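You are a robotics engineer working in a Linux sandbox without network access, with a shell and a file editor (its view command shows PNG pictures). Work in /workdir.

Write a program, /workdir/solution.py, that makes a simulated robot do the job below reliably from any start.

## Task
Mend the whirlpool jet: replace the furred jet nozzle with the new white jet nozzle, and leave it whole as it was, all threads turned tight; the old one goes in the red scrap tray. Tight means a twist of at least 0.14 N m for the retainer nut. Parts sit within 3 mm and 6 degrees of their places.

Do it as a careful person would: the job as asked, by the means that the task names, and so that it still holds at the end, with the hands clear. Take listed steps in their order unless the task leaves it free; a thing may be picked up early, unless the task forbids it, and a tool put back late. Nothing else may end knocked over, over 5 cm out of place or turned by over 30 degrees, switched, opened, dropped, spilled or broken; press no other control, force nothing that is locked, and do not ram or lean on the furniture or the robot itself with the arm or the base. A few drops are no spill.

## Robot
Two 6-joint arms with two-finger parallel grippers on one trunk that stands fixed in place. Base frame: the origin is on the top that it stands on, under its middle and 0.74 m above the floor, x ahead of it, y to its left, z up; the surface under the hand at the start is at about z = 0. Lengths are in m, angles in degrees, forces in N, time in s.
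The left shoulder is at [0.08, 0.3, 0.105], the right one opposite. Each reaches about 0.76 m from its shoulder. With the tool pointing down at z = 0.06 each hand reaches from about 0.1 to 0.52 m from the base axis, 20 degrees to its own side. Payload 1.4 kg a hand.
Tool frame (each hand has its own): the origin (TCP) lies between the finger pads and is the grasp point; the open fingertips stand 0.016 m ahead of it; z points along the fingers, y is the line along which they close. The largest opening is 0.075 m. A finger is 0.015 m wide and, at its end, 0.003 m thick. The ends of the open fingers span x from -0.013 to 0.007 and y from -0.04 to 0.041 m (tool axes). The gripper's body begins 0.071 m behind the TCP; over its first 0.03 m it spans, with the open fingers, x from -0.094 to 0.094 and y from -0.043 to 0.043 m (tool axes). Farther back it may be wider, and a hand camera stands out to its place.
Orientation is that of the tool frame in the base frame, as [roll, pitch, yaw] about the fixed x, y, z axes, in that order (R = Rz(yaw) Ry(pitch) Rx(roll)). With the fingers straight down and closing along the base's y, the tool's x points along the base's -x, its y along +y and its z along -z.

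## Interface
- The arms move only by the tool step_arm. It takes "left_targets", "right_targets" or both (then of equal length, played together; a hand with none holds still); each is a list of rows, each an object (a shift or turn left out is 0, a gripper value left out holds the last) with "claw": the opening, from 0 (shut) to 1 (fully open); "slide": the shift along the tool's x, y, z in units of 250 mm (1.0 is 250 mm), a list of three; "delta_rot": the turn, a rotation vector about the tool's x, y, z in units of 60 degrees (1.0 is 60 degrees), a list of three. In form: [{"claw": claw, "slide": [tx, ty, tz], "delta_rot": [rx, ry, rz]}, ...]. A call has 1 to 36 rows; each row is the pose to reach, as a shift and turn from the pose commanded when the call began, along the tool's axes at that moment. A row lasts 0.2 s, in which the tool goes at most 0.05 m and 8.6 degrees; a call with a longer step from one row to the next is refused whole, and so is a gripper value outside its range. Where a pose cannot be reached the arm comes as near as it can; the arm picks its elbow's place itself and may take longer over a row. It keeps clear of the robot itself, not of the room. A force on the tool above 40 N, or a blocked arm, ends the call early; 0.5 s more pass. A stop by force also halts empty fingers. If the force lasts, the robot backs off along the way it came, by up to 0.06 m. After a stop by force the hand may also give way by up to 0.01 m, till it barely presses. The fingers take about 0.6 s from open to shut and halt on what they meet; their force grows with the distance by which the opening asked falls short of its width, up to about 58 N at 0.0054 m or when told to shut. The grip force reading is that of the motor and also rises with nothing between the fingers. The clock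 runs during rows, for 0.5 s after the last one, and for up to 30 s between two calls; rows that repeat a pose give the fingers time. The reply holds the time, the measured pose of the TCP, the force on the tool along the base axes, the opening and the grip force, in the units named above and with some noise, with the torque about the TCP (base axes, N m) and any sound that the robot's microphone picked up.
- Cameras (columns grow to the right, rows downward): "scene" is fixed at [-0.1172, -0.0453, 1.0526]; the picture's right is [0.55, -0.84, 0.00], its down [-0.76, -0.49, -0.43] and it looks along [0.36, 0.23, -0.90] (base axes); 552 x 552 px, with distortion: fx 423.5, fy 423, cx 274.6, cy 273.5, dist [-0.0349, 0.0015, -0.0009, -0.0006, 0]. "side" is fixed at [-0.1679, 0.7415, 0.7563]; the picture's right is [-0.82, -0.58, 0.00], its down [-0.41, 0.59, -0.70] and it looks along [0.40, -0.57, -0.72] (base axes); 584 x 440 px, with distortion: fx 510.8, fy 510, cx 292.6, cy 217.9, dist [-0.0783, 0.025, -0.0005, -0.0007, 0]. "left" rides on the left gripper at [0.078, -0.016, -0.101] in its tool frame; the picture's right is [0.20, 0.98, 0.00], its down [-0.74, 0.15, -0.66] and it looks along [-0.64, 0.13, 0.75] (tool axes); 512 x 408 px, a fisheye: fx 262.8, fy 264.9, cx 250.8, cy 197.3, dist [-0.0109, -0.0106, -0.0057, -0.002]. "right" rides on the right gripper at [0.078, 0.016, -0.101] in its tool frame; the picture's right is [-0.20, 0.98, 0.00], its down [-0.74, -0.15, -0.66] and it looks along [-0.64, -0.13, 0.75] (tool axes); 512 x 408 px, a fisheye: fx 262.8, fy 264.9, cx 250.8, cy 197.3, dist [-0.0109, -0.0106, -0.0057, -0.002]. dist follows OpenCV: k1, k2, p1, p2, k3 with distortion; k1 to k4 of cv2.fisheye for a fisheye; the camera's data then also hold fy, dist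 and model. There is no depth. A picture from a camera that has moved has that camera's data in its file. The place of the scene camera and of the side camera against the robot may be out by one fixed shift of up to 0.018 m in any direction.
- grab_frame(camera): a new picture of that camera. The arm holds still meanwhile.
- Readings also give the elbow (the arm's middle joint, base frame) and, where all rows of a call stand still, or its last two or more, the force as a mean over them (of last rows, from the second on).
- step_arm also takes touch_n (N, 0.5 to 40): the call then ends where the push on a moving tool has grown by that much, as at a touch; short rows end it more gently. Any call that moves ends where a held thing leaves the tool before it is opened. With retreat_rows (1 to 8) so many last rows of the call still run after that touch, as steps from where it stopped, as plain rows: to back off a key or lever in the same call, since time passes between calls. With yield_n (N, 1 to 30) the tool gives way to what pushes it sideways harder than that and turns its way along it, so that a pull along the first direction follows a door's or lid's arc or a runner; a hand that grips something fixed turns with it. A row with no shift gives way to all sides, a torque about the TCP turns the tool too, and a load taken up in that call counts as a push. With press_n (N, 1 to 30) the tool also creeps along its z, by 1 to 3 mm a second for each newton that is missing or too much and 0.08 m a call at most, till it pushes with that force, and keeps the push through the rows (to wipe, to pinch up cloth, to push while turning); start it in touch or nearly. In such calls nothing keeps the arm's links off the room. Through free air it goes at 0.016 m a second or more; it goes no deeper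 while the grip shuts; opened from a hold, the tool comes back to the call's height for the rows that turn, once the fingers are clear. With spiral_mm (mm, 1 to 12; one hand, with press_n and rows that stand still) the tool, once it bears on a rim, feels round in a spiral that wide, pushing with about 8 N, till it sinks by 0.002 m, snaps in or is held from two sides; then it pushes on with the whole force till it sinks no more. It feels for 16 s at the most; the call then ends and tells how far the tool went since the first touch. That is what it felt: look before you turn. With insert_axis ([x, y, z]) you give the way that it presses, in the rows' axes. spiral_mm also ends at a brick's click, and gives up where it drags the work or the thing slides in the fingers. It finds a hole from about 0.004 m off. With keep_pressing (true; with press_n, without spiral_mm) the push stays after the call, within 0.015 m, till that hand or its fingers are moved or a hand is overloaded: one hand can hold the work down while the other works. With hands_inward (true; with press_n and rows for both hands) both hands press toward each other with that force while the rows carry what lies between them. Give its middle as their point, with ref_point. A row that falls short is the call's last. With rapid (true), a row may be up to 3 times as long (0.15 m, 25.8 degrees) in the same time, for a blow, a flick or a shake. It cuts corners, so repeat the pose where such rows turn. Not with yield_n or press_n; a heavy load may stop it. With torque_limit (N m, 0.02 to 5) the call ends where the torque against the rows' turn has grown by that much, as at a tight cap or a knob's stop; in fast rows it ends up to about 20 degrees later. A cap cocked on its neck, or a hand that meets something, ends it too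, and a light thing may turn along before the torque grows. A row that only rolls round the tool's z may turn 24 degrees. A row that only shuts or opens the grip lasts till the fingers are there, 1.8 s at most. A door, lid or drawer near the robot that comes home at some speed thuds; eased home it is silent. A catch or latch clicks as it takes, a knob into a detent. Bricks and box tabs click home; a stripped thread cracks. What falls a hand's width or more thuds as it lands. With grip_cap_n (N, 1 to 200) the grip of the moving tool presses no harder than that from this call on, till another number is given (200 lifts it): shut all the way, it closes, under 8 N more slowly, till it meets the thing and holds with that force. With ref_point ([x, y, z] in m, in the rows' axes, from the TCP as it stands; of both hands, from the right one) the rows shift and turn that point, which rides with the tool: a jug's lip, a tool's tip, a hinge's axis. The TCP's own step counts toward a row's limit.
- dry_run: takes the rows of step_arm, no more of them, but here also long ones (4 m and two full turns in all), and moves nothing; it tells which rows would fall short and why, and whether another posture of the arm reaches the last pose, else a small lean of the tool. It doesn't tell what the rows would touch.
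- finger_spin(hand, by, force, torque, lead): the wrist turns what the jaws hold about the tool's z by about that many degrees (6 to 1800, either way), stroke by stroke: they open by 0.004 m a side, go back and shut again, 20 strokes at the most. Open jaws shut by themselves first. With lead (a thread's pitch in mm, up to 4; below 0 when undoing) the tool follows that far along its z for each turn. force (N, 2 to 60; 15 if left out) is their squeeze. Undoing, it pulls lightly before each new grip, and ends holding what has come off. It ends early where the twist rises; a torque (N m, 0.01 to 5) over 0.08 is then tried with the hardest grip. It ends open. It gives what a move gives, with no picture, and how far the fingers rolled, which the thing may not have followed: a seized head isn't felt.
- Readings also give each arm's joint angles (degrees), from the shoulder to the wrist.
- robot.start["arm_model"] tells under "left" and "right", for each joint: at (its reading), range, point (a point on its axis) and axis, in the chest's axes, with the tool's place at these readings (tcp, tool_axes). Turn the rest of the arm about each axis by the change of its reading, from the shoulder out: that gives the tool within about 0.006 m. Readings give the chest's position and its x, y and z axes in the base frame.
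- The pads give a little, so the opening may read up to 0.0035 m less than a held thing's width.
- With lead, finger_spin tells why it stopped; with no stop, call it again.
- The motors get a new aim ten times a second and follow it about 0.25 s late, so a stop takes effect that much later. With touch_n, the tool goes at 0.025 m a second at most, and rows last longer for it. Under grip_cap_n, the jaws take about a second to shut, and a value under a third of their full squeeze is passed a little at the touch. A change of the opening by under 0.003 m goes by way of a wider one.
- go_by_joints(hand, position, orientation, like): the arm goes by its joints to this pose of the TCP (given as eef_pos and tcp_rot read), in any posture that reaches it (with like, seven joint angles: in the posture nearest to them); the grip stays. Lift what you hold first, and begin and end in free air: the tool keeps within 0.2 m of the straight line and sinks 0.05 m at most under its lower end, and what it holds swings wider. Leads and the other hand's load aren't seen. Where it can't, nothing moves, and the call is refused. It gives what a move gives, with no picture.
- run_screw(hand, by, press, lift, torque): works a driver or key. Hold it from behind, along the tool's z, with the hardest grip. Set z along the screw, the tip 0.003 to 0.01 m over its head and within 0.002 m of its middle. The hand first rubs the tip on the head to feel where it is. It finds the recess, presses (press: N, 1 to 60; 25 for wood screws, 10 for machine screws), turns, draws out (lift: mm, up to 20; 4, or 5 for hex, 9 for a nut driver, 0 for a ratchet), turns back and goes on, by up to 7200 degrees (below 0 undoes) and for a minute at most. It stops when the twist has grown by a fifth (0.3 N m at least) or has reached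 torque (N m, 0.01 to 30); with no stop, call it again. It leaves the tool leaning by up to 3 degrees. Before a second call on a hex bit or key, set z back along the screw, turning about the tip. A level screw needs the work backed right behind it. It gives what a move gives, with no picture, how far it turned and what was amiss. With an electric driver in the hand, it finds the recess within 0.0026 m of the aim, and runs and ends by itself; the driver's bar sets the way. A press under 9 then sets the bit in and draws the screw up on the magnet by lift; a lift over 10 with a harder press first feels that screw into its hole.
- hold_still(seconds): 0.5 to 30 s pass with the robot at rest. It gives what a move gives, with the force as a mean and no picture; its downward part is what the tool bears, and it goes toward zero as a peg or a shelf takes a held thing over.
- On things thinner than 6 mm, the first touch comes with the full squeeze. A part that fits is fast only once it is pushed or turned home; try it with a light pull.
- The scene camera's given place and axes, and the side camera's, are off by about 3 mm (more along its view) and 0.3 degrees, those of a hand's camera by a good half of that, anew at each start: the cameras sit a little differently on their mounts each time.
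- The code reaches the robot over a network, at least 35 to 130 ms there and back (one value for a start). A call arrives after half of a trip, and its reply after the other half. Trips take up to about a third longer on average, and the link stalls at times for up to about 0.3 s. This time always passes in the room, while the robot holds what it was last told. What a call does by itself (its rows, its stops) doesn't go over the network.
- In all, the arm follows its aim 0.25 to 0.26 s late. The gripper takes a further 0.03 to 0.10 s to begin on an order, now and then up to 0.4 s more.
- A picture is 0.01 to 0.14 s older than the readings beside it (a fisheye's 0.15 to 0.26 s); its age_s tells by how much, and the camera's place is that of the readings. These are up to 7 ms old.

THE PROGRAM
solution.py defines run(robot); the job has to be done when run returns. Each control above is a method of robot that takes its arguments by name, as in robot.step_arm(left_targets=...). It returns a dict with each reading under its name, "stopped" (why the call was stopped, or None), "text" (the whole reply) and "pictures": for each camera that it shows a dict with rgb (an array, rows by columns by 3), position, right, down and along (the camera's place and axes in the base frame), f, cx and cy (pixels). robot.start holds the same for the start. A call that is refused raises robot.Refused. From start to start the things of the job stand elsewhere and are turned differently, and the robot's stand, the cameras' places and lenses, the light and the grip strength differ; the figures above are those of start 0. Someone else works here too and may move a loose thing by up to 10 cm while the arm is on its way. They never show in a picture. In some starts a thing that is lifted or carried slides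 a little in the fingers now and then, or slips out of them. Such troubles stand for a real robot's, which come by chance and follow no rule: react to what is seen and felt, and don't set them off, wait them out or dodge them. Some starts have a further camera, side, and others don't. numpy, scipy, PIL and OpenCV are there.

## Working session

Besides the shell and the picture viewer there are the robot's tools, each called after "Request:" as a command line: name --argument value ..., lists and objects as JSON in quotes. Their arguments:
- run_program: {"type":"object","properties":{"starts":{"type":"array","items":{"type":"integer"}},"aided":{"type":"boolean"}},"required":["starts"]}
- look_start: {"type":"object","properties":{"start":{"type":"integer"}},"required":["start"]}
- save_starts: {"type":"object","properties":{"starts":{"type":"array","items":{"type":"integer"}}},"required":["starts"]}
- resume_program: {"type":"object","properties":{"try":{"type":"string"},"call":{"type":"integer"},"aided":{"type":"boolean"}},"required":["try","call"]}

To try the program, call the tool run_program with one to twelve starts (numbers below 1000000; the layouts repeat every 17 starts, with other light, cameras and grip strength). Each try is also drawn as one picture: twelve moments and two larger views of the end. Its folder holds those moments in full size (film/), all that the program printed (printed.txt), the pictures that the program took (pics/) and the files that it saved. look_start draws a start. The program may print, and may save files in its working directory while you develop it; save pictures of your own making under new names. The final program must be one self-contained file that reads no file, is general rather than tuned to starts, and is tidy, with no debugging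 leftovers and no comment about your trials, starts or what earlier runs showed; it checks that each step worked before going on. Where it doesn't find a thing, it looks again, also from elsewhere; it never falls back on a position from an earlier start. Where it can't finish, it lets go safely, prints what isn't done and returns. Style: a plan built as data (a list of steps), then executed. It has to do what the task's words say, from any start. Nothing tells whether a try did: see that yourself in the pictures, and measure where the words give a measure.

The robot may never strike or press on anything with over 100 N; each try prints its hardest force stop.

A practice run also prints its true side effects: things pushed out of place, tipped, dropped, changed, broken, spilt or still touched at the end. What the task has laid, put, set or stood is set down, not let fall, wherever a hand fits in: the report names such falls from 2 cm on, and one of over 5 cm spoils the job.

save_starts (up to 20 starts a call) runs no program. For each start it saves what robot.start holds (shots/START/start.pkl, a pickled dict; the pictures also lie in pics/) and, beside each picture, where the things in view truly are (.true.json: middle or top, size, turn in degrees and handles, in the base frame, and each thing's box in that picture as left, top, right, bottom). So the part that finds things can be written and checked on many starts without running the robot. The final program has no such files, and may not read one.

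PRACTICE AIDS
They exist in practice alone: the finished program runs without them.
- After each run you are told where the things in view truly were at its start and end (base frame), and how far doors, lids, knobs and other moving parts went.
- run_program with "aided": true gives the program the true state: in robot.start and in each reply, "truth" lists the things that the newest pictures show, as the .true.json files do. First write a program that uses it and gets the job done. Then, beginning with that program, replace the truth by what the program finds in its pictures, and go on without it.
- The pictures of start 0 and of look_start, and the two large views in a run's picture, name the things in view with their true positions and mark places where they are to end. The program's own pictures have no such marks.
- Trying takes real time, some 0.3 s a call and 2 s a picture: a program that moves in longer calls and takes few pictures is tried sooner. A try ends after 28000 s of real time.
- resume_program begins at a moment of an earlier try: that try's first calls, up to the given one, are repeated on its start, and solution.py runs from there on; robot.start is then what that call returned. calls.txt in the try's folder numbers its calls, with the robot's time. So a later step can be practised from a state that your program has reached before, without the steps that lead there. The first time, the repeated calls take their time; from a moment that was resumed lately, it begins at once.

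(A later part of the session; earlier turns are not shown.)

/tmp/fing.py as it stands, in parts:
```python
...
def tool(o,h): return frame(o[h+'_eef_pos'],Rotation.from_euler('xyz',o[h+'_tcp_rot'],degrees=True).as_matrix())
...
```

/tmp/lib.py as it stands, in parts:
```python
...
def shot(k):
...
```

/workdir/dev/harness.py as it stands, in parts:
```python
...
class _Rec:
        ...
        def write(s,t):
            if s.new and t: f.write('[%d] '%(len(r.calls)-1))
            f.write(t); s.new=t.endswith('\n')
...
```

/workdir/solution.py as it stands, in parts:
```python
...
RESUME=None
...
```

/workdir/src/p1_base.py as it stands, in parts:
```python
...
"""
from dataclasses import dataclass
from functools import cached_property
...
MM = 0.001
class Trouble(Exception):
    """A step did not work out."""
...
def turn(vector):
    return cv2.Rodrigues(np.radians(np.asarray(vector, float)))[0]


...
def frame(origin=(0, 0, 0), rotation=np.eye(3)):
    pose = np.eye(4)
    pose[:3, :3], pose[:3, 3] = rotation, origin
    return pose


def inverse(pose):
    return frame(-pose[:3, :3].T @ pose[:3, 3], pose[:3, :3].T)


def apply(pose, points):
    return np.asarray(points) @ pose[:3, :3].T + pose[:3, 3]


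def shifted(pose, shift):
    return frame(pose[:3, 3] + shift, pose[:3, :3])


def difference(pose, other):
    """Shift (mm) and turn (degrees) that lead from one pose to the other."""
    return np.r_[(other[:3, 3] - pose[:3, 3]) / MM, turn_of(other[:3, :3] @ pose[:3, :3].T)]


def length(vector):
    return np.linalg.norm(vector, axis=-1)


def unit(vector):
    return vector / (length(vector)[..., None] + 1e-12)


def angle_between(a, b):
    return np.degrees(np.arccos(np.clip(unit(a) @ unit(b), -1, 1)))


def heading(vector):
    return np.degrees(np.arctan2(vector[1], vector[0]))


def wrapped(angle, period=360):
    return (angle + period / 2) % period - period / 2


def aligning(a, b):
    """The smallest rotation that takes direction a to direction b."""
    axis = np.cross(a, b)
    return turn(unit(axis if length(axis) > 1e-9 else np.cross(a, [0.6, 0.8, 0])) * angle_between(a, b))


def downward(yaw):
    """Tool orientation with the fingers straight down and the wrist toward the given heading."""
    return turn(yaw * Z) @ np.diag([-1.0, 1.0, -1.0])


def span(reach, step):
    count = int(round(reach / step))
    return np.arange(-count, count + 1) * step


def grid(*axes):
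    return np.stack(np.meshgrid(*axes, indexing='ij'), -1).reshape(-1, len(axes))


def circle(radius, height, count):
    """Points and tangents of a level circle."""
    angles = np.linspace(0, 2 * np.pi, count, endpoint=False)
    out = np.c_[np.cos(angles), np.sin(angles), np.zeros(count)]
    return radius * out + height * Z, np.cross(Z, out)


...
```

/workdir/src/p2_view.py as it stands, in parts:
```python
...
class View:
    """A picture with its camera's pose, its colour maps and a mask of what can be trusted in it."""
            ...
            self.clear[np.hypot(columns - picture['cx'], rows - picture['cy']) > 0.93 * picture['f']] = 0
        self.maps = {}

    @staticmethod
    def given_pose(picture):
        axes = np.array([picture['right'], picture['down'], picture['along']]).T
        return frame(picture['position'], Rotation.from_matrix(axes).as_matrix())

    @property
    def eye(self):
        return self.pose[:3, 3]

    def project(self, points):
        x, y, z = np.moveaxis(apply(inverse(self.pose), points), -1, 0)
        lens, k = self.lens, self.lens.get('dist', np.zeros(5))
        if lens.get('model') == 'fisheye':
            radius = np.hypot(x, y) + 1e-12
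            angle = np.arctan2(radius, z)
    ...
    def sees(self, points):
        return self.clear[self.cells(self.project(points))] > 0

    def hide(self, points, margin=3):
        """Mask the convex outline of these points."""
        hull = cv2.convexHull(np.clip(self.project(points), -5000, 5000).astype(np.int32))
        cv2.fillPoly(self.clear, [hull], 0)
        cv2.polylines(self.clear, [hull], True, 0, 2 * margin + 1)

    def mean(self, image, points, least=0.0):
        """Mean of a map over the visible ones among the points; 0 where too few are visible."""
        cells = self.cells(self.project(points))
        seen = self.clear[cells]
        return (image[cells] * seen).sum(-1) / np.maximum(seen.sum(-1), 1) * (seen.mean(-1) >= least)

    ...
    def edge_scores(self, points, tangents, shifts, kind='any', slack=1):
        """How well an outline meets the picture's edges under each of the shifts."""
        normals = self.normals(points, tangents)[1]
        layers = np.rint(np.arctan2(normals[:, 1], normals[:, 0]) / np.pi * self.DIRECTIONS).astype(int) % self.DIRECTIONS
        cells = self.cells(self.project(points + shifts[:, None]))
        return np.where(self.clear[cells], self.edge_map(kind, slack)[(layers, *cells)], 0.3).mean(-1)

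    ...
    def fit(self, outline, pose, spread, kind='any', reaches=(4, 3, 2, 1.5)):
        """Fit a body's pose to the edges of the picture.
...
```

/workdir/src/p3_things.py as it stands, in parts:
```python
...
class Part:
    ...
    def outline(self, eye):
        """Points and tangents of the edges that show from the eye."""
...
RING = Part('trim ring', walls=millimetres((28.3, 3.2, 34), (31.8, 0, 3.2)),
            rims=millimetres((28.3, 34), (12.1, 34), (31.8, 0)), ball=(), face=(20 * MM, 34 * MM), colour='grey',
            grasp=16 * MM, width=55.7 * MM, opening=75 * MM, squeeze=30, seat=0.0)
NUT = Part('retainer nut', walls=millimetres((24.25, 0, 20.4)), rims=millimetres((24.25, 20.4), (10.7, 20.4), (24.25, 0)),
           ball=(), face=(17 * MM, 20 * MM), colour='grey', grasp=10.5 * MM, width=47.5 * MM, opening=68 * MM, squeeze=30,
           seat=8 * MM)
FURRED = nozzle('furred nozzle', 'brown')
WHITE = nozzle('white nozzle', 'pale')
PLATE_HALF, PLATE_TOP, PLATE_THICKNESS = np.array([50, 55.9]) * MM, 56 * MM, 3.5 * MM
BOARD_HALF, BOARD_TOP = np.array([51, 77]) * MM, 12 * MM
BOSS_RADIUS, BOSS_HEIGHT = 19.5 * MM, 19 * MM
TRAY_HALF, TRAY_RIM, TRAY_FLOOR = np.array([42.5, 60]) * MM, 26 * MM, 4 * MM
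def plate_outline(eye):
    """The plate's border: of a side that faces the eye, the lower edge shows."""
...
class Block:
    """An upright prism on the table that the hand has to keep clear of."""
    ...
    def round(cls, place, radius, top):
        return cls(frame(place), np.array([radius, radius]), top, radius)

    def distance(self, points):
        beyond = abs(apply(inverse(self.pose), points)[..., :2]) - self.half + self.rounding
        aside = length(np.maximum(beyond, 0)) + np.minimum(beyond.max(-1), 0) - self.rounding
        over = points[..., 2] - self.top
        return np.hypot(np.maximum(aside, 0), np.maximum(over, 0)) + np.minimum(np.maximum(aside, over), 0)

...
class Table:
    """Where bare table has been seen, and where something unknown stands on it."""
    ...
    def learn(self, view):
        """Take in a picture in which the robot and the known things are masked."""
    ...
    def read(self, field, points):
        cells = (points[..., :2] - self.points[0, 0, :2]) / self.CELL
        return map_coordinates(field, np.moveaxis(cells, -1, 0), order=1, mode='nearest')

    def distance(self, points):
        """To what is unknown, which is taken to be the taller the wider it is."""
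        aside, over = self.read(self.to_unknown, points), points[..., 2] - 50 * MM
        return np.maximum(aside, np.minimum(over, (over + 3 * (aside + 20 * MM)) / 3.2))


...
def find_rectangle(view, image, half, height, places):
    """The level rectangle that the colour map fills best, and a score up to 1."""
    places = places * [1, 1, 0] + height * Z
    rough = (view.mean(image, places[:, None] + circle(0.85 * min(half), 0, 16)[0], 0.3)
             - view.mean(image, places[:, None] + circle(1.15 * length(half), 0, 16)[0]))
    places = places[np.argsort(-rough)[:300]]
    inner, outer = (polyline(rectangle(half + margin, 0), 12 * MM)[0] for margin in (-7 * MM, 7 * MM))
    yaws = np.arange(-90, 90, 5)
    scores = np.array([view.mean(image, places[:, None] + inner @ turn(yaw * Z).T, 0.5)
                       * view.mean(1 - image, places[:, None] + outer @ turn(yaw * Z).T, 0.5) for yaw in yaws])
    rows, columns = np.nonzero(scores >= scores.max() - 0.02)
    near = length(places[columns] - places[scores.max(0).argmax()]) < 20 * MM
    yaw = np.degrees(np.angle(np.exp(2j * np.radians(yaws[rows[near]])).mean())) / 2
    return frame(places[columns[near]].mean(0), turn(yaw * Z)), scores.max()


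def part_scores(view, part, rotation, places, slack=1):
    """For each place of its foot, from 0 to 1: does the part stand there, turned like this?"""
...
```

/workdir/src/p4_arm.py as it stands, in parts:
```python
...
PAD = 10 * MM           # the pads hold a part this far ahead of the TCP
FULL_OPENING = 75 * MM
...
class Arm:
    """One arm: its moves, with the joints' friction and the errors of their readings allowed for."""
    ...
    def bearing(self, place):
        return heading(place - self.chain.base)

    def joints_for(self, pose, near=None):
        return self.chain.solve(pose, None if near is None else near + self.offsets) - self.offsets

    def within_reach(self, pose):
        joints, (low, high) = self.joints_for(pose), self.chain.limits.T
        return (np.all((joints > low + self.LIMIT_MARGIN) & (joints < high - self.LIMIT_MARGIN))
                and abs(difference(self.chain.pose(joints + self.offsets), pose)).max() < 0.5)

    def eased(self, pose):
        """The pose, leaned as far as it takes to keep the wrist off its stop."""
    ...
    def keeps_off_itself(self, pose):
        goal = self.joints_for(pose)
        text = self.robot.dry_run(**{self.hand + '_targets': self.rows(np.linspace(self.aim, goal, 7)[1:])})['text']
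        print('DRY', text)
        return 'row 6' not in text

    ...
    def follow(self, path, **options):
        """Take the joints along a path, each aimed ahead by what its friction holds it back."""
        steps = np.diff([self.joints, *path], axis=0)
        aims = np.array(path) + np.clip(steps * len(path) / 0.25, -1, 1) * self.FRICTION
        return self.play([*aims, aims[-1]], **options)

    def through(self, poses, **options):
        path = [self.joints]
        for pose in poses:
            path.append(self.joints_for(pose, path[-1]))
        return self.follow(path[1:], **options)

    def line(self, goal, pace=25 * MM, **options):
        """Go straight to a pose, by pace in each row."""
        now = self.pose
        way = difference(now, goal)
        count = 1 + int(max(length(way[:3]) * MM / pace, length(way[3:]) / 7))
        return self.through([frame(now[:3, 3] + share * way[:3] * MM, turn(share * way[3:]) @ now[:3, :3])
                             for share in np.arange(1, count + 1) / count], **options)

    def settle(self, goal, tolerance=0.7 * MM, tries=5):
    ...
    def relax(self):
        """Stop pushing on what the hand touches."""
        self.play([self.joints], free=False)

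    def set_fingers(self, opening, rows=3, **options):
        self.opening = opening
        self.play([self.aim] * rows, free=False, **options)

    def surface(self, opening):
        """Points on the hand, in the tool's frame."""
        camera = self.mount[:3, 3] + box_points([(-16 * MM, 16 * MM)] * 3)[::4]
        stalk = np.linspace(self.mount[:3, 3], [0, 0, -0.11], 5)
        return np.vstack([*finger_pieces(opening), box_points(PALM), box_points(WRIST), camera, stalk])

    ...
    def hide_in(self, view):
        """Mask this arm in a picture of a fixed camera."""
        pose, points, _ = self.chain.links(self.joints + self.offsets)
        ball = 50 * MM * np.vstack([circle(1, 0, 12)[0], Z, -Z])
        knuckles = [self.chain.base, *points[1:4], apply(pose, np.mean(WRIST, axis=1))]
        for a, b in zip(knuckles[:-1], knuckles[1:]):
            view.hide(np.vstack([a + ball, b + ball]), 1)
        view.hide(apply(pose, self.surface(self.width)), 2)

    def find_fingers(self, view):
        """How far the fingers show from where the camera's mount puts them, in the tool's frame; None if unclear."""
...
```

```bash
cd /workdir/src && python3 - <<'E'
s=open('p3_things.py').read()
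s=s.replace('''    return frame(places[columns[near]].mean(0), turn(yaw * Z)), scores.max()
''','''    pose = frame(places[columns[near]].mean(0), turn(yaw * Z))
    return pose, scores.max() * np.sqrt(view.sees(apply(pose, outer)).mean())


def fit_plate(view, guess):
    """The plate's pose near a good guess, and the share of its border that was met."""
    shifts = grid(span(8 * MM, MM), span(8 * MM, MM), span(6 * MM, 3 * MM))
    points, tangents = plate_outline(apply(inverse(guess), view.eye))
    scores = view.edge_scores(apply(guess, points), tangents @ guess[:3, :3].T, shifts, 'plate', 2)
    return view.fit(plate_outline, shifted(guess, shifts[scores.argmax()]), np.array([6, 6, 6, 3, 3, 3]), 'plate',
                    (7, 5, 3, 2, 1.5))


def find_plate(view, near):
    """The same from a poor guess; the plate is almost square, so both ways round are tried."""
    rough, _ = find_rectangle(view, view.pale, PLATE_HALF, PLATE_TOP, patch(near, 60 * MM, 3 * MM))
    fits = [fit_plate(view, rough @ frame(rotation=turn(yaw * Z))) for yaw in (0, 90)]
    return max((fit_plate(view, pose) for pose, _ in fits), key=lambda fit: fit[1])


def fit_part(view, part, guess, reach, spread):
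    """The part's pose within reach (along its own axes) of a guess, and the share of its edges that were met."""
    shifts = grid(*[span(extent, MM) for extent in reach]) @ guess[:3, :3].T
    points, tangents = part.outline(apply(inverse(guess), view.eye))
    scores = view.edge_scores(apply(guess, points), tangents @ guess[:3, :3].T, shifts)
    scores -= 0.02 * length(shifts) / length(np.array(reach))
    return view.fit(part.outline, shifted(guess, shifts[scores.argmax()]), np.array([*spread, 0.01]))
''')
open('p3_things.py','w').write(s)
s=open('p1_base.py').read()
s=s.replace('''def circle(''','''def patch(middle, reach, step):
    """Level places round a point."""
    offsets = grid(span(reach, step), span(reach, step), [0.0])
    return middle + offsets[length(offsets) <= reach + 1e-9]


def circle(''')
open('p1_base.py','w').write(s)
s=open('p4_arm.py').read()
s=s.replace("ball = 50 * MM","ball = 45 * MM")
open('p4_arm.py','w').write(s)
E
cat > p5_job.py <<'E'


# ---------------------------------------------------------------- knowing where things are

ROOMY = 18 * MM             # more clearance than this is no better
SURVEY_HEIGHT = 0.16
BENCH = grid(np.arange(0.04, 0.52, 4 * MM), np.arange(-0.6, 0.6, 4 * MM), [0.0])


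class Workplace:
    """The robot at the bench: what it knows of the things there, and how it looks and moves among them."""

    def __init__(self, robot):
        self.robot = robot
        self.arms = [Arm(robot, hand) for hand in ('left', 'right')]
        self.arm = self.arms[0]
        self.fixed_cameras = {name: np.zeros(3) for name in ('scene', 'side') if name in robot.start['pictures']}
        self.table = Table()
        self.jet = None                     # the middle of the plate's top, as last seen
        self.level_jet = None               # the same, over all the survey's views
        self.tray = None
        self.fitted = [FURRED, NUT, RING]   # the parts on the jet
        self.places = {}                    # the poses of the loose parts
        self.held = None
        self.in_hand = None                 # the held part's pose in the tool's frame

    # ---- obstacles

    def blocks(self, without=None):
        blocks = [Block.round(np.zeros(3), 25 * MM, 1.0), *[Block.round(arm.chain.base, 45 * MM, 0.1) for arm in self.arms]]
        if self.jet is not None:
            blocks += [Block(self.jet, PLATE_HALF, PLATE_TOP), Block(self.jet, BOARD_HALF, BOARD_TOP)]
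            blocks += self.stack() if without != 'stack' else []
        if self.tray is not None and without != 'tray':
            blocks.append(Block(self.tray, TRAY_HALF, TRAY_RIM))
        for part, pose in self.places.items():
            if part != without:
                hull = apply(pose, part.hull)
                blocks.append(Block.round(hull.mean(0), length((hull - hull.mean(0))[:, :2]).max(), hull[:, 2].max()))
        return blocks

    def stack(self):
        middle = self.jet[:3, 3]
        return [Block.round(middle, BOSS_RADIUS, PLATE_TOP + BOSS_HEIGHT)] + [
            Block.round(middle, part.radius, PLATE_TOP + part.seat + part.height) for part in self.fitted]

    def clearance(self, points, without=None):
        """Least distance from the points (last axis but one) to what stands on the table; what is unknown counts less."""
        known = np.min([block.distance(points).min(-1) for block in self.blocks(without)], axis=0)
        unknown = self.table.distance(points).min(-1)
        return np.minimum(known, np.where(unknown < 0, 0.3 * unknown, unknown) + 3 * MM)

    def in_sight(self, eye, points, without=None):
        rays = points[:, None] + np.linspace(0.04, 0.7, 24)[:, None] * (eye - points)[:, None]
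        return np.min([block.distance(rays).min(-1) for block in self.blocks(without)], axis=0) > 0

    def body(self, opening=None):
        """Points on the hand and on what it holds, in the tool's frame."""
        points = self.arm.surface(self.arm.width if opening is None else opening)
        return points if self.held is None else np.vstack([points, apply(self.in_hand, self.held.hull[::3])])

    # ---- moving

    def choose(self, options, merits, rise=0.0):
        """The best of these tool poses that the arm can take, and leave upward."""
        for index in np.argsort(-np.asarray(merits)):
            pose = options[index]
            above = self.arm.eased(shifted(pose, rise * Z))
            if self.arm.within_reach(pose) and self.arm.within_reach(above) and self.arm.keeps_off_itself(pose):
                return index
        raise Trouble('the arm cannot reach there')

    def travel(self, goal, pace=25 * MM):
        """Up as far as needed, across, and down to a pose."""
        arm, body, routes = self.arm, self.body(), []
        start, goal = arm.pose, arm.eased(goal)
        for height in np.arange(max(start[2, 3], goal[2, 3]), 0.25, 8 * MM):
            ends = [arm.eased(shifted(pose, (height - pose[2, 3]) * Z)) for pose in (start, goal)]
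            path = np.linspace(*[arm.joints_for(pose) for pose in ends], 16)
            points = np.array([apply(arm.chain.pose(joints + arm.offsets), body) for joints in path])
            room = min(self.clearance(points).min(), points[..., 2].min() - 32 * MM, 10 * MM)
            routes.append((room - 0.02 * height, ends))
            if room >= 10 * MM:
                break
        _, (up, over) = max(routes, key=lambda route: route[0])
        if up[2, 3] - start[2, 3] > 3 * MM:
            self.expect(arm.line(up, pace))
        target, way = arm.joints_for(over), difference(up, over)
        count = 1 + int(max(length(way[:3]) * MM / pace, abs(target - arm.joints).max() / 7, length(way[3:]) / 7))
        self.expect(arm.follow(np.linspace(arm.joints, target, count + 1)[1:]))
        if over[2, 3] - goal[2, 3] > 3 * MM:
            self.expect(arm.line(goal, pace))

    def expect(self, stopped):
        """Check that a move ran to its end and that nothing was lost on the way."""
        if self.held is not None and self.arm.width < self.held.width - 6 * MM:
            part, self.held = self.held, None
            raise Trouble(f'the {part.name} slipped out of the fingers')
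        if stopped:
            raise Trouble(stopped)

    def rise(self, height, pace=12 * MM):
        self.expect(self.arm.line(self.arm.eased(shifted(self.arm.pose, height * Z)), pace))

    # ---- looking

    def look(self):
        """A picture of the hand's camera in which the hand and what it holds are masked."""
        view = self.arm.look()
        if self.held is not None:
            hand_only = view.clear.copy()
            self.see_held(view)
            view.clear = hand_only
            view.hide(apply(self.arm.pose @ self.in_hand, self.held.hull), 4)
        return view

    def see_held(self, view):
        pose, share = fit_part(view, self.held, self.arm.pose @ self.in_hand, (8 * MM, MM, 8 * MM), (4, 0.6, 4, 0.6, 4))
        if share > 0.45:
            self.in_hand = inverse(self.arm.pose) @ pose
        return share

    def fixed_views(self, pictures=None):
        views = []
        for name, shift in self.fixed_cameras.items():
            picture = (pictures or self.robot.grab_frame(camera=name)['pictures'])[name]
            view = View(picture, shifted(View.given_pose(picture), shift))
            for arm in self.arms:
                arm.hide_in(view)
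            views.append(view)
        return views

    def see_jet(self, view):
        """Take the jet's pose from a picture of the hand's camera."""
        masked = view.copy()
        for block in self.stack():
            masked.hide(block.hull)
        pose, share = fit_plate(masked, self.jet)
        if share < 0.7:
            pose, share = find_plate(masked, self.jet[:3, 3])
        if share < 0.7:
            raise Trouble('the jet does not show clearly')
        self.jet = pose

    def on_jet(self, height, yaw=0.0, jet=None):
        """A frame on the jet's axis, at this height over the plate and turned by yaw from the arm's bearing."""
        jet = self.jet if jet is None else jet
        return frame(apply(jet, height * Z), aligning(Z, jet[:3, 2]) @ turn((self.arm.bearing(jet[:3, 3]) + yaw) * Z))

    def see_fitted(self, view, part):
        """How far (mm) the part stands above its seat, how far off the axis (mm) and how tilted; None if not there."""
        seat = self.on_jet(part.seat)
        pose, share = fit_part(view, part, shifted(seat, 3 * MM * Z), (3 * MM, 3 * MM, 6 * MM), (1, 1, 4, 1.5, 1.5))
        miss = inverse(seat) @ pose
        return (miss[2, 3] / MM, length(miss[:2, 3]) / MM, angle_between(miss[:3, 2], Z)) if share > 0.4 else None

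    def see_tray(self, views):
        fits = [find_rectangle(view, view.red, TRAY_HALF, 0.7 * TRAY_RIM, BENCH) for view in views]
        pose, score = max(fits, key=lambda fit: fit[1])
        if score > 0.6:
            self.tray = pose
        return score > 0.6

    def without_things(self, view, without=None):
        masked = view.copy()
        for block in self.blocks(without)[3:]:
            masked.hide(block.hull, 2)
        return masked

    def likely_places(self, part, views):
        """Places where the part may stand, the likeliest first."""
        places = patch(self.arm.chain.base, 0.5, 2.5 * MM)
        places = places[(places[:, 0] > 0) & (self.table.read(self.table.to_unknown, places) > -25 * MM)]
        sightings, maps = [], []
        for view in views:
            view = self.without_things(view, part) if part != FURRED else view
            near = length((places - view.eye)[:, :2]) < 1.3 * view.eye[2]
            scores = np.zeros(len(places))
            scores[near] = part_scores(view, part, np.eye(3), places[near])
            maps.append((view, scores.copy()))
            for _ in range(3):
                if scores.max() > 0.4:
                    sightings.append(places[scores.argmax()])
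                    scores[length(places - sightings[-1]) < 25 * MM] = 0
        merits = []
        for place in sightings:
            close = length(places - place) < 12 * MM
            votes = [scores[close].max() for view, scores in maps
                     if view.sees(place + part.hull).mean() > 0.8 and length((place - view.eye)[:2]) < 1.3 * view.eye[2]]
            merits.append((sum(votes) + 0.45) / (len(votes) + 1))
        ranked = []
        for index in np.argsort(-np.array(merits)):
            if all(length(sightings[index] - place) > 25 * MM for place, _ in ranked):
                ranked.append((sightings[index], merits[index]))
        return ranked

    def see_loose(self, view, part, reach):
        """Find the part within reach of its last known place."""
        guess = self.places[part]
        if not self.in_sight(view.eye, apply(guess, part.hull[::4]) + 2 * MM * Z, part).all():
            view = view.copy()
            view.hide(Block(self.jet, PLATE_HALF, PLATE_TOP).hull, 2)
        places = patch(guess[:3, 3], reach, 1.5 * MM)
        scores = part_scores(view, part, guess[:3, :3], places, 2)
        if scores.max() < 0.3:
            return False
        pose, share = fit_part(view, part, frame(places[scores.argmax()], guess[:3, :3]), (3 * MM, 3 * MM, 3 * MM),
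                               (4, 4, 2.5, 1, 1))
        if share > 0.5:
            self.places[part] = frame(pose[:3, 3], guess[:3, :3])
        return share > 0.5
E
cat > p6_steps.py <<'E'


# ---------------------------------------------------------------- the steps

YAWS = np.arange(-120, 121, 10)
STROKE = 95                 # the hand turns the nut from so far on one side to so far on the other
PITCH = 2.1 * MM
SNUG, TIGHT = 0.12, 0.25    # N m


def grip_pose(part, lean=0.0):
    """The tool's pose in the frame of the part that it holds."""
    return frame(part.grasp * Z, turn(lean * Y) @ downward(0)) @ frame(-PAD * Z)


class Job(Workplace):
    """The steps of the job. Each checks its own result and raises Trouble if it may have to be done again."""

    # ---- survey

    def find_jet(self):
        pictures, refuted = self.robot.start['pictures'], []
        for swing in (-35, 30, -55, 45, -20, 15):
            views, pictures = self.fixed_views(pictures), None
            places = BENCH[np.all([length(BENCH - place) > 0.08 for place in refuted], axis=0)] if refuted else BENCH
            guess, score = max((find_rectangle(view, view.pale, PLATE_HALF, PLATE_TOP, places) for view in views),
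                               key=lambda fit: fit[1])
            self.arm = arm = min(self.arms, key=lambda arm: length(arm.chain.base - guess[:3, 3]))
            self.table = Table()
            self.table.learn(views[0])
            if score < 0.6:
                self.travel(frame(arm.chain.base + turn(swing * Z) @ (0.18 * X) + SURVEY_HEIGHT * Z, downward(swing)))
                continue
            self.travel(frame(guess[:3, 3] * [1, 1, 0] + SURVEY_HEIGHT * Z, downward(arm.bearing(guess[:3, 3]))))
            view = arm.look()
            masked = view.copy()
            masked.hide(apply(guess, RING.hull), 0)
            pose, share = find_plate(masked, guess[:3, 3])
            if share > 0.6 and fit_part(view, RING, pose, (3 * MM,) * 3, (2, 2, 2, 1, 1))[1] > 0.45:
                self.jet = pose
                return
            refuted.append(guess[:3, 3] * [1, 1, 0])
        raise Trouble('the jet was not found')

    def survey(self):
        """Look at the jet from several sides: that tells the arm's own errors and shows the table round about."""
        arm, shots = self.arm, []
        middle = self.jet[:3, 3] * [1, 1, 0]
        outward = unit(middle - arm.chain.base)
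        for yaw, shift, height in [(85, 0, 0.15), (0, 0.02, 0.16), (-85, 0, 0.15), (-40, 0, 0.13), (40, 0, 0.13)]:
            self.travel(frame(middle + shift * outward + height * Z, downward(arm.bearing(middle) + yaw)))
            view = arm.look()
            self.see_jet(view)
            shots.append((view, arm.joints, inverse(view.pose) @ self.jet))
            if len(shots) in (1, 3):
                shots[-1] += (self.fixed_views(),)
        shifts = [shift for shift in (arm.find_fingers(shot[0]) for shot in shots) if shift is not None]
        if shifts:
            arm.mount = shifted(arm.mount, -np.median(shifts, axis=0))

        def level(guess):
            return frame([*guess[6:8] * MM, PLATE_TOP], turn(guess[8] * Z))

        def misses(guess):
            off = [difference(level(guess), arm.chain.pose(shot[1] + guess[:6]) @ arm.mount @ shot[2]) for shot in shots]
            return np.r_[(np.array(off) / [1, 1, 0.6, 0.4, 0.4, 0.4]).ravel(), guess[:6] / [0.3, 1, 1, 2, 2, 2]]

        best = least_squares(misses, np.r_[arm.offsets, middle[:2] / MM, heading(self.jet[:3, 0])], loss='soft_l1').x
        arm.offsets, self.jet, self.level_jet = best[:6], level(best), level(best)
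        views = []
        for view, joints, *_ in shots:
            view.pose = arm.chain.pose(joints + arm.offsets) @ arm.mount
            views.append(view)
        for index, name in enumerate(self.fixed_cameras):
            pair = [shot[3][index] for shot in shots if len(shot) > 3]
            pose, score = max((find_rectangle(view, view.pale, PLATE_HALF, PLATE_TOP, patch(middle, 40 * MM, 2 * MM))
                               for view in pair), key=lambda fit: fit[1])
            shift = self.jet[:3, 3] - pose[:3, 3] if score > 0.5 and name == 'scene' else np.zeros(3)
            self.fixed_cameras[name] = self.fixed_cameras[name] + shift
            for view in pair:
                view.pose = shifted(view.pose, shift)
            views += pair if name == 'scene' else []
        self.see_tray(views)
        self.table = Table()
        for view in views:
            self.table.learn(self.without_things(view))
        ranked = self.likely_places(WHITE, views)
        if ranked:
            self.places[WHITE] = frame(ranked[0][0])

    # ---- gripping and letting go

    def close_on(self, part, pose):
        """Shut the fingers on the part, which has this pose."""
        self.arm.set_fingers(0.0, 5, grip_cap_n=part.squeeze)
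        if abs(self.arm.width - part.width) > 3.5 * MM:
            self.arm.set_fingers(part.opening)
            raise Trouble(f'the fingers did not close on the {part.name}')
        self.held, self.in_hand = part, inverse(self.arm.pose) @ pose

    def let_go(self):
        part, self.held = self.held, None
        self.arm.relax()
        self.arm.set_fingers(part.opening)

    def lower(self, goal, beyond=4 * MM, most=14 * MM):
        """Lower the held part to where the tool has this pose, and on till it bears. Returns how far above it stops."""
        arm, depth = self.arm, beyond
        while True:
            self.expect(arm.line(shifted(goal, -depth * Z), 2.5 * MM, free=False))
            above = arm.pose[2, 3] - goal[2, 3]
            if above + depth > 2.2 * MM or depth >= most:
                return above
            depth += 3 * MM

    # ---- taking the jet apart

    def grip_fitted(self, part, yaw=0.0):
        arm = self.arm
        arm.opening = part.opening
        clear = part.seat + part.height - part.grasp + 14 * MM
        self.travel(self.on_jet(clear, yaw) @ grip_pose(part))
        view = self.look()
        self.see_jet(view)
        seen = self.see_fitted(view, part)
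        rise = np.clip(seen[0] * MM, 0, 10 * MM) if seen and part == NUT else 0
        pose = self.on_jet(part.seat + rise, yaw)
        self.expect(arm.line(pose @ grip_pose(part), 8 * MM))
        arm.settle(pose @ grip_pose(part), MM, 3)
        self.close_on(part, pose)

    def lift_off(self, part):
        """Draw the held part up off the jet."""
        below = [other for other in self.fitted if other != part]
        top = max([BOSS_HEIGHT] + [other.seat + other.height for other in below])
        foot = (self.arm.pose @ self.in_hand)[2, 3] - PLATE_TOP
        goal = self.on_jet(top + 12 * MM, heading((self.arm.pose @ self.in_hand)[:3, 0]) - self.arm.bearing(self.jet[:3, 3]))
        self.expect(self.arm.line(goal @ inverse(self.in_hand), 4 * MM))
        self.fitted = below

    def pull_off(self, part):
        if part in self.fitted:
            self.grip_fitted(part)
            self.lift_off(part)

    def stroke(self, start, end, foot, climb, step=6.5, **options):
        """Turn the tool about the jet's axis, from yaw to yaw, as if it held the nut with its foot that high."""
        shares = np.linspace(0, 1, 2 + int(abs(end - start) / step))[1:]
        return self.arm.through([self.on_jet(foot + share * climb, start + share * (end - start), self.level_jet)
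                                 @ grip_pose(NUT) for share in shares], **options)

    def nut_pose(self):
        """Yaw and height over the plate of a nut in the hand's usual grip."""
        pose = self.arm.pose @ inverse(grip_pose(NUT))
        return wrapped(heading(pose[:3, 0]) - self.arm.bearing(self.level_jet[:3, 3])), pose[2, 3] - PLATE_TOP

    def regrip(self, yaw, foot):
        arm = self.arm
        self.let_go()
        self.expect(self.stroke(self.nut_pose()[0], yaw, foot, 0, 7.5))
        pose = self.on_jet(foot, yaw, self.level_jet)
        arm.settle(pose @ grip_pose(NUT), 1.5 * MM, 2)
        self.close_on(NUT, pose)

    def unscrew(self, part):
        if part not in self.fitted:
            return
        self.grip_fitted(part, -STROKE)
        foot, climb = self.nut_pose()[1], PITCH * 2 * STROKE / 360
        for _ in range(14):
            self.expect(self.stroke(self.nut_pose()[0], STROKE, self.nut_pose()[1], climb, free=False))
            before = self.arm.pose
            self.expect(self.arm.line(shifted(before, 7 * MM * Z), 4 * MM, free=False))
            if self.arm.pose[2, 3] - before[2, 3] > 4.5 * MM:
                self.lift_off(part)
                return
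            foot = min(foot + climb, part.seat + 8 * MM)
            self.regrip(-STROKE, foot)
        raise Trouble('the nut does not come off')

    # ---- loose parts

    def set_down(self, part, options, merits, without=None):
        """Stand the held part in the best of these poses."""
        arm = self.arm
        tools = [pose @ inverse(self.in_hand) for pose in options]
        body = arm.surface(part.opening)
        room = self.clearance(np.array([apply(tool, body) for tool in tools]), without)
        pose = options[self.choose(tools, merits + np.minimum(room, ROOMY), 0.08)]
        self.travel(shifted(pose, 25 * MM * Z) @ inverse(self.in_hand))
        self.look()
        self.expect(arm.line(shifted(pose, 6 * MM * Z) @ inverse(self.in_hand), 8 * MM))
        self.lower(pose @ inverse(self.in_hand))
        self.places[part] = frame((arm.pose @ self.in_hand)[:3, 3])
        self.let_go()
        self.rise(part.height + 15 * MM)

    def put_aside(self, part):
        self.fetch(part)
        arm = self.arm
        spots = patch(self.jet[:3, 3] * [1, 1, 0], 0.26, 12 * MM)
        reach = length(spots - arm.chain.base)
        room = np.minimum(self.table.read(self.table.to_doubtful, spots) + 15 * MM,
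                          np.min([block.distance(spots) for block in self.blocks()], axis=0))
        merits = (np.minimum(room, 80 * MM) - 0.1 * length(spots - self.jet[:3, 3])
                  - np.maximum(0, np.maximum(0.17 - reach, reach - 0.32)))
        best = np.argsort(-merits)[:12]
        yaws = np.arange(-60, 61, 30)
        self.set_down(part, [frame(spot, turn((arm.bearing(spot) + yaw) * Z)) for spot in spots[best] for yaw in yaws],
                      (merits[best, None] - 5e-5 * abs(yaws)).ravel())
        if not self.see_loose(self.look(), part, 15 * MM):
            print(f'the {part.name} does not show where it was put')

    def scrap(self, part):
        self.fetch(part)
        arm = self.arm
        for _ in range(3):
            if self.tray is None:
                raise Trouble('the tray was not found')
            before = self.tray[:3, 3] * [1, 1, 0]
            tools = [frame(before + 0.09 * Z, turn((arm.bearing(before) + yaw) * Z)) @ inverse(self.in_hand) for yaw in YAWS]
            body = self.body()
            room = self.clearance(np.array([apply(tool, body) for tool in tools]))
            self.travel(tools[self.choose(tools, np.minimum(room, ROOMY) - 5e-5 * abs(YAWS))])
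            if self.see_tray([self.look()]) and length(self.tray[:2, 3] - before[:2]) < 30 * MM:
                break
        middle = self.tray[:3, 3] * [1, 1, 0] + TRAY_FLOOR * Z
        self.set_down(part, [frame(middle, turn((arm.bearing(middle) + yaw) * Z)) for yaw in YAWS], -5e-5 * abs(YAWS), 'tray')
        self.see_loose(self.look(), part, 15 * MM)

    def plan_grip(self, part):
        """The part's pose, turned about its axis to suit the hand, and the tool's pose in its frame."""
        arm, place = self.arm, self.places[part][:3, 3]
        ways = grid(YAWS, [0, -12, 12, -24, 24])
        poses = [frame(place, turn((arm.bearing(place) + yaw) * Z)) for yaw, _ in ways]
        tools = [pose @ grip_pose(part, lean) for pose, (_, lean) in zip(poses, ways)]
        body = arm.surface(part.opening)
        room = np.min([self.clearance(np.array([apply(tool, body) + rise * Z for tool in tools]), part)
                       for rise in (0, 20 * MM, 40 * MM)], axis=0)
        best = self.choose(tools, np.minimum(room, ROOMY) - abs(ways) @ [3e-5, 2e-4], 0.06)
        return poses[best], grip_pose(part, ways[best, 1])

    def look_at(self, part, near):
        """Take the hand's camera to a clear view of the part's place, with the tool turned as near this pose as may be."""
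        arm, place = self.arm, self.places[part][:3, 3]
        tools = [frame(place * [1, 1, 0] + height * Z, downward(arm.bearing(place) + yaw)) @ frame(-back * X)
                 for yaw in YAWS[::2] for back in (0, 30 * MM) for height in (0.085, 0.11)]
        body, marks = self.body(part.opening), apply(self.places[part], part.hull[::5]) + 2 * MM * Z
        merits = [min(self.clearance(apply(tool, body)), ROOMY) - 0.05 * tool[2, 3]
                  + 0.03 * self.in_sight(apply(tool, arm.mount[:3, 3]), marks, part).mean()
                  - 5e-5 * length(difference(tool, near)[3:]) - 0.05 * length(tool[:2, 3] - place[:2]) for tool in tools]
        tools = [arm.eased(tool) for tool in tools]
        self.travel(tools[self.choose(tools, merits)])
        return self.look()

    def fetch(self, part):
        """Have the part in the hand."""
        if self.held == part:
            return
        arm = self.arm
        if part not in self.places:
            raise Trouble(f'the {part.name} was not found')
        arm.opening = part.opening
        pose, grip = self.plan_grip(part)
        view = self.look_at(part, pose @ grip)
        if not (self.see_loose(view, part, 20 * MM) or self.see_loose(view, part, 0.12)):
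            raise Trouble(f'the {part.name} is not where it was')
        pose, grip = self.plan_grip(part)
        self.travel(shifted(pose @ grip, (part.height - part.grasp + 14 * MM) * Z), 15 * MM)
        self.see_loose(self.look(), part, 10 * MM)
        pose = frame(self.places[part][:3, 3], pose[:3, :3])
        arm.settle(shifted(pose @ grip, (part.height - part.grasp + 14 * MM) * Z), 2 * MM, 2)
        self.expect(arm.line(pose @ grip, 6 * MM))
        arm.settle(pose @ grip, MM, 3)
        self.close_on(part, pose)
        del self.places[part]
        self.rise(30 * MM, 8 * MM)

    # ---- putting the jet together

    def line_up(self, height, yaw, tolerance):
        """Bring the held part onto the jet's axis, its foot that high over the plate, by eye."""
        for _ in range(5):
            self.see_jet(self.look())
            goal = self.on_jet(height, yaw) @ inverse(self.in_hand)
            miss = difference(self.arm.pose @ self.in_hand, self.on_jet(height, yaw))
            if length(miss[:2]) * MM < tolerance and abs(miss[2]) < 2.5 and length(miss[3:5]) < 1.2:
                break
            self.arm.settle(goal, 0.5 * MM, 3)
            self.expect(None)

    def bring(self, part, yaw, entry):
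        """Carry the part over the jet and down to just above where it enters."""
        self.fetch(part)
        top = max([BOSS_HEIGHT] + [other.seat + other.height for other in self.fitted])
        self.travel(self.on_jet(top + 14 * MM, yaw) @ inverse(self.in_hand))
        self.line_up(top + 14 * MM, yaw, 3 * MM)
        self.expect(self.arm.line(self.on_jet(entry + 4 * MM, yaw) @ inverse(self.in_hand), 5 * MM))
        self.line_up(entry + 4 * MM, yaw, 0.8 * MM)

    def inspect(self, part):
        self.rise(max(0.115 - self.arm.pose[2, 3], 20 * MM))
        view = self.look()
        self.see_jet(view)
        return self.see_fitted(view, part)

    def seat(self, part):
        self.bring(part, 0, BOSS_HEIGHT)
        above = self.lower(self.on_jet(part.seat) @ inverse(self.in_hand))
        if above > 5 * MM:
            raise Trouble(f'the {part.name} did not go into its seat')
        self.let_go()
        self.fitted.append(part)
        self.inspect(part)

    def screw_on(self, part):
        self.bring(part, STROKE, BOSS_HEIGHT + 6 * MM)
        self.lower(self.on_jet(part.seat + 6 * MM, STROKE) @ inverse(self.in_hand))
        self.fitted.append(part)
        foot, sink = part.seat + 6.5 * MM, PITCH * 2 * STROKE / 360
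        for _ in range(14):
            yaw, height = self.nut_pose()
            stopped = self.stroke(yaw, -STROKE, height - 3 * MM, -sink, free=False, torque_limit=SNUG)
            if stopped:
                yaw, height = self.nut_pose()
                self.regrip(20, foot)
                yaw, height = self.nut_pose()
                if self.stroke(yaw, yaw - 40, height, 0, 1.5, free=False, torque_limit=TIGHT):
                    break
            foot = max(foot - sink, part.seat)
            self.regrip(STROKE, foot)
        self.let_go()
        self.inspect(part)

    def snap_on(self, part):
        self.bring(part, 0, NUT.seat + NUT.height)
        above = self.lower(self.on_jet(NUT.seat + NUT.height - 3 * MM) @ inverse(self.in_hand), most=0)
        for depth in (0, 4, 8, 12, 16):
            self.expect(self.arm.line(self.on_jet(-depth * MM) @ inverse(self.in_hand), 3 * MM, free=False))
            self.look()
        self.let_go()
        self.fitted.append(part)
        self.inspect(part)

    def stand_clear(self):
        self.arm.opening = FULL_OPENING
        self.rise(max(0, SURVEY_HEIGHT - self.arm.pose[2, 3]))


# ---------------------------------------------------------------- the plan

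PLAN = [
    ('find the jet', Job.find_jet),
    ('survey the bench', Job.survey),
    ('pull the trim ring off', Job.pull_off, RING),
    ('put the trim ring aside', Job.put_aside, RING),
    ('unscrew the retainer nut', Job.unscrew, NUT),
    ('put the retainer nut aside', Job.put_aside, NUT),
    ('take the furred nozzle out', Job.pull_off, FURRED),
    ('put the furred nozzle in the scrap tray', Job.scrap, FURRED),
    ('seat the white nozzle', Job.seat, WHITE),
    ('screw the retainer nut on tight', Job.screw_on, NUT),
    ('snap the trim ring on', Job.snap_on, RING),
    ('stand clear', Job.stand_clear),
]


def run(robot):
    job = Job(robot)
    for index, (title, step, *parts) in enumerate(PLAN):
        step(job, *parts)
E
python3 - <<'E'
s=open('/workdir/src/p2_view.py').read()
s=s.replace('''    @property
    def eye(self):''','''    def copy(self):
        """The same picture with a mask of its own."""
        other = copy.copy(self)
        other.clear = self.clear.copy()
        return other

    @property
    def eye(self):''')
open('/workdir/src/p2_view.py','w').write(s)
s=open('/workdir/src/p1_base.py').read()
s=s.replace("from dataclasses","import copy\nfrom dataclasses")
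open('/workdir/src/p1_base.py','w').write(s)
E
cat > /workdir/dev/trace.py <<'E'

# ---- development tracing ----
np.set_printoptions(precision=1,suppress=True,linewidth=220)
_SHORT={'white jet nozzle':'W','chrome trim ring':'R','furred jet nozzle':'F','retainer nut':'N','red scrap tray':'T','seat ring':'S'}
def _fmt(x):
    if isinstance(x,Part): return x.name
    if isinstance(x,View): return 'view'
    if isinstance(x,np.ndarray) and x.shape==(4,4): return '<%s z%s y%.0f>'%(x[:3,3]*1000,np.degrees(x[:2,2]),heading(x[:3,0]))
    if isinstance(x,np.ndarray): return str(x*1000) if x.size<=3 else '..'
    if isinstance(x,(float,np.floating)): return '%.3g'%x
    if isinstance(x,(tuple,list)): return '('+', '.join(_fmt(y) for y in x[:5])+')'
    return str(x)
def _wrap(owner,name,before=False,after=None,args=True):
    f=owner[name] if isinstance(owner,dict) else getattr(owner,name)
    def g(*a,**k):
        b=a if isinstance(owner,dict) else a[1:]
        if before: print('==',name,_fmt(b) if args else '')
        r=f(*a,**k)
        if after: after(name,a,k,r)
        return r
    if isinstance(owner,dict): owner[name]=g
    else: setattr(owner,name,g)
def _play(n,a,k,r):
    s=a[0]; o=s.reply; h=s.hand
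    ex=[l for l in o['text'].split('\n') if not l.startswith(('t:','left_','right_','chest','left joints','right joints'))]
    print('  mv t%.0f n%d'%(o['t'],len(a[1])),_fmt(s.pose),'lag',a[1][-1]-s.joints,'F',np.array(o.get(h+'_mean force',o[h+'_force'])),'Tz %.2f w %.1f'%(o[h+'_torque'][2],o[h+'_grip_width']*1000),ex or '')
def _truth(n,a,k,r):
    o=REC.calls[-1][2]
    print('  look',' '.join('%s%s/%.0f/%.0f'%(_SHORT[t['name']],np.round(np.array(t['centre'])*1000).astype(int),t['yaw'],t['tilt']) for t in o.get('truth',[]) if t['name'] in _SHORT))
_res=lambda n,a,k,r: print('  ',n,_fmt([x for x in a if isinstance(x,Part)]),'->',_fmt(r))
_wrap(Arm,'play',after=_play); _wrap(Arm,'look',after=_truth); _wrap(Arm,'find_fingers',after=_res)
for _n in ['fit_part','find_plate']: _wrap(globals(),_n,after=_res)
_wrap(Workplace,'see_jet',after=lambda n,a,k,r:print('   jet',_fmt(a[0].jet),'held',_fmt(inverse(a[0].jet)@a[0].arm.pose@a[0].in_hand) if a[0].held else ''))
_wrap(Workplace,'see_held',after=lambda n,a,k,r:print('   in_hand',_fmt(a[0].in_hand)))
_wrap(Workplace,'see_tray',after=lambda n,a,k,r:print('   tray',r,_fmt(a[0].tray)))
for _n in ['see_fitted','likely_places']: _wrap(Workplace,_n,after=_res)
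for _n in ['lower','plan_grip']: _wrap(Job,_n,after=_res)
def _step(t,f):
    def g(job,*p):
        global JOB
        JOB=job; print('=====',t); r=f(job,*p)
        if 'survey' in t: print('   offsets',job.arm.offsets,'jet',_fmt(job.jet),'mount',_fmt(job.arm.mount),job.fixed_cameras)
        return r
    return g
PLAN=[(s[0],_step(s[0],s[1]),*s[2:]) for s in PLAN]
E
cat > /workdir/dev/mk.sh <<'E'
#!/bin/bash
# usage: mk.sh RESUME [extra files]
r=${1:-None}; shift; cd /workdir/dev; { cat ../src/p*.py "$@"; cat trace.py; echo "RESUME=$r"; cat harness.py; } > ../solution.py; python3 -m py_compile ../solution.py
E
/workdir/dev/mk.sh None
```

```text
(no output)
```

Request:
run_program --starts '[3,0]' --aided true

```text
start 3: the program ran to its end; ended at 560 s after 343 calls; force stops 0; side effects: none; picture: runs/012_start3/film.png
truly, at the start (base frame, m): white jet nozzle middle [0.293, 0.019, 0.018], turned -87.0 degrees; retainer nut middle [0.28, 0.137, 0.074], turned -90.0 degrees; chrome trim ring middle [0.28, 0.137, 0.073], turned -90.0 degrees; furred jet nozzle middle [0.28, 0.137, 0.083], turned -90.0 degrees; jet scrap top [0.265, 0.294, 0.004], turned -87.0 degrees; white mosaic tile middle [0.358, -0.238, 0.006], turned -87.0 degrees; green mosaic tile middle [0.438, -0.238, 0.006], turned -88.0 degrees; green mosaic tile middle [0.278, -0.238, 0.006], turned -95.0 degrees; red scrap tray middle [0.265, 0.294, 0.013], turned -87.0 degrees; blue mosaic tile middle [0.358, -0.153, 0.006], turned -86.0 degrees; blue mosaic tile middle [0.438, -0.153, 0.006], turned -92.0 degrees; drain leaflet middle [0.594, -0.393, 0.133], turned -90.0 degrees; jet leaflet middle [0.53, 0.126, 0.133], turned -80.0 degrees; white mosaic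 tile middle [0.278, -0.153, 0.006], turned -93.0 degrees; drain cover middle [0.41, -0.483, 0.004], turned -90.0 degrees; spacer block middle [0.195, -0.253, 0.007], turned 0.0 degrees
truly, at the end (base frame, m): white jet nozzle middle [0.28, 0.137, 0.083], turned -83.0 degrees; retainer nut middle [0.28, 0.137, 0.074], turned -30.0 degrees; chrome trim ring middle [0.28, 0.137, 0.073], turned -81.0 degrees; furred jet nozzle middle [0.265, 0.296, 0.022], turned -54.0 degrees; jet scrap top [0.265, 0.294, 0.004], turned -87.0 degrees; white mosaic tile middle [0.358, -0.238, 0.006], turned -87.0 degrees; green mosaic tile middle [0.438, -0.238, 0.006], turned -88.0 degrees; green mosaic tile middle [0.278, -0.238, 0.006], turned -95.0 degrees; blue mosaic tile middle [0.358, -0.153, 0.006], turned -86.0 degrees; blue mosaic tile middle [0.438, -0.153, 0.006], turned -92.0 degrees; drain leaflet middle [0.594, -0.393, 0.133], turned -90.0 degrees; red scrap tray middle [0.265, 0.294, 0.013], turned -87.0 degrees; white mosaic tile middle [0.278, -0.153, 0.006], turned -93.0 degrees; drain cover middle [0.41, -0.483, 0.004], turned -90.0 degrees; spacer block middle [0.195, -0.253, 0.007], turned 0.0 degrees; spacer block middle [0.195, -0.353, 0.007], turned 0.0 degrees

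start 0: the program ran to its end; ended at 241 s after 146 calls; force stops 0; side effects: none; picture: runs/012_start0/film.png
truly, at the start (base frame, m): white jet nozzle middle [0.115, 0.183, 0.018], turned -78.0 degrees; chrome trim ring middle [0.23, 0.287, 0.073], turned -90.0 degrees; furred jet nozzle middle [0.23, 0.287, 0.083], turned -90.0 degrees; jet scrap top [0.152, 0.442, 0.004], turned -107.0 degrees; jet leaflet middle [0.507, 0.281, 0.133], turned -98.0 degrees; drain cover middle [0.36, -0.333, 0.004], turned -90.0 degrees; drain leaflet middle [0.544, -0.243, 0.133], turned -90.0 degrees; green mosaic tile middle [0.388, -0.088, 0.006], turned -88.0 degrees; white mosaic tile middle [0.308, -0.088, 0.006], turned -87.0 degrees; green mosaic tile middle [0.228, -0.088, 0.006], turned -95.0 degrees; spacer block middle [0.145, -0.203, 0.007], turned 0.0 degrees; red scrap tray middle [0.152, 0.442, 0.013], turned -107.0 degrees; blue mosaic tile middle [0.388, -0.003, 0.006], turned -92.0 degrees; blue mosaic tile middle [0.308, -0.003, 0.006], turned -86.0 degrees; spacer block middle [0.145, -0.103, 0.007], turned 0.0 degrees; white mosaic tile middle [0.228, -0.003, 0.006], turned -93.0 degrees
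truly, at the end (base frame, m): seat ring middle [0.23, 0.287, 0.061], turned -90.0 degrees; white jet nozzle middle [0.115, 0.183, 0.018], turned -78.0 degrees; retainer nut middle [0.233, 0.121, 0.011], turned -175.0 degrees; chrome trim ring middle [0.364, 0.309, 0.017], turned -79.0 degrees; furred jet nozzle middle [0.154, 0.444, 0.022], turned -27.0 degrees; jet scrap top [0.152, 0.442, 0.004], turned -107.0 degrees; drain cover middle [0.36, -0.333, 0.004], turned -90.0 degrees; drain leaflet middle [0.544, -0.243, 0.133], turned -90.0 degrees; hair basket middle [0.15, -0.003, 0.023], turned -90.0 degrees; white mosaic tile middle [0.228, -0.003, 0.006], turned -93.0 degrees; green mosaic tile middle [0.388, -0.088, 0.006], turned -88.0 degrees; white mosaic tile middle [0.308, -0.088, 0.006], turned -87.0 degrees; blue mosaic tile middle [0.308, -0.003, 0.006], turned -86.0 degrees; red scrap tray middle [0.152, 0.442, 0.013], turned -107.0 degrees; spacer block middle [0.145, -0.103, 0.007], turned 0.0 degrees; green mosaic tile middle [0.228, -0.088, 0.006], turned -95.0 degrees
Traceback (most recent call last):
  File "solution.py", line 1234, in fetch
    self.close_on(part, pose)
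    ~~~~~~~~~~~~~^^^^^^^^^^^^
  File "solution.py", line 1057, in close_on
    raise Trouble(f'the fingers did not close on the {part.name}')
<run_path>.Trouble: the fingers did not close on the white nozzle
```

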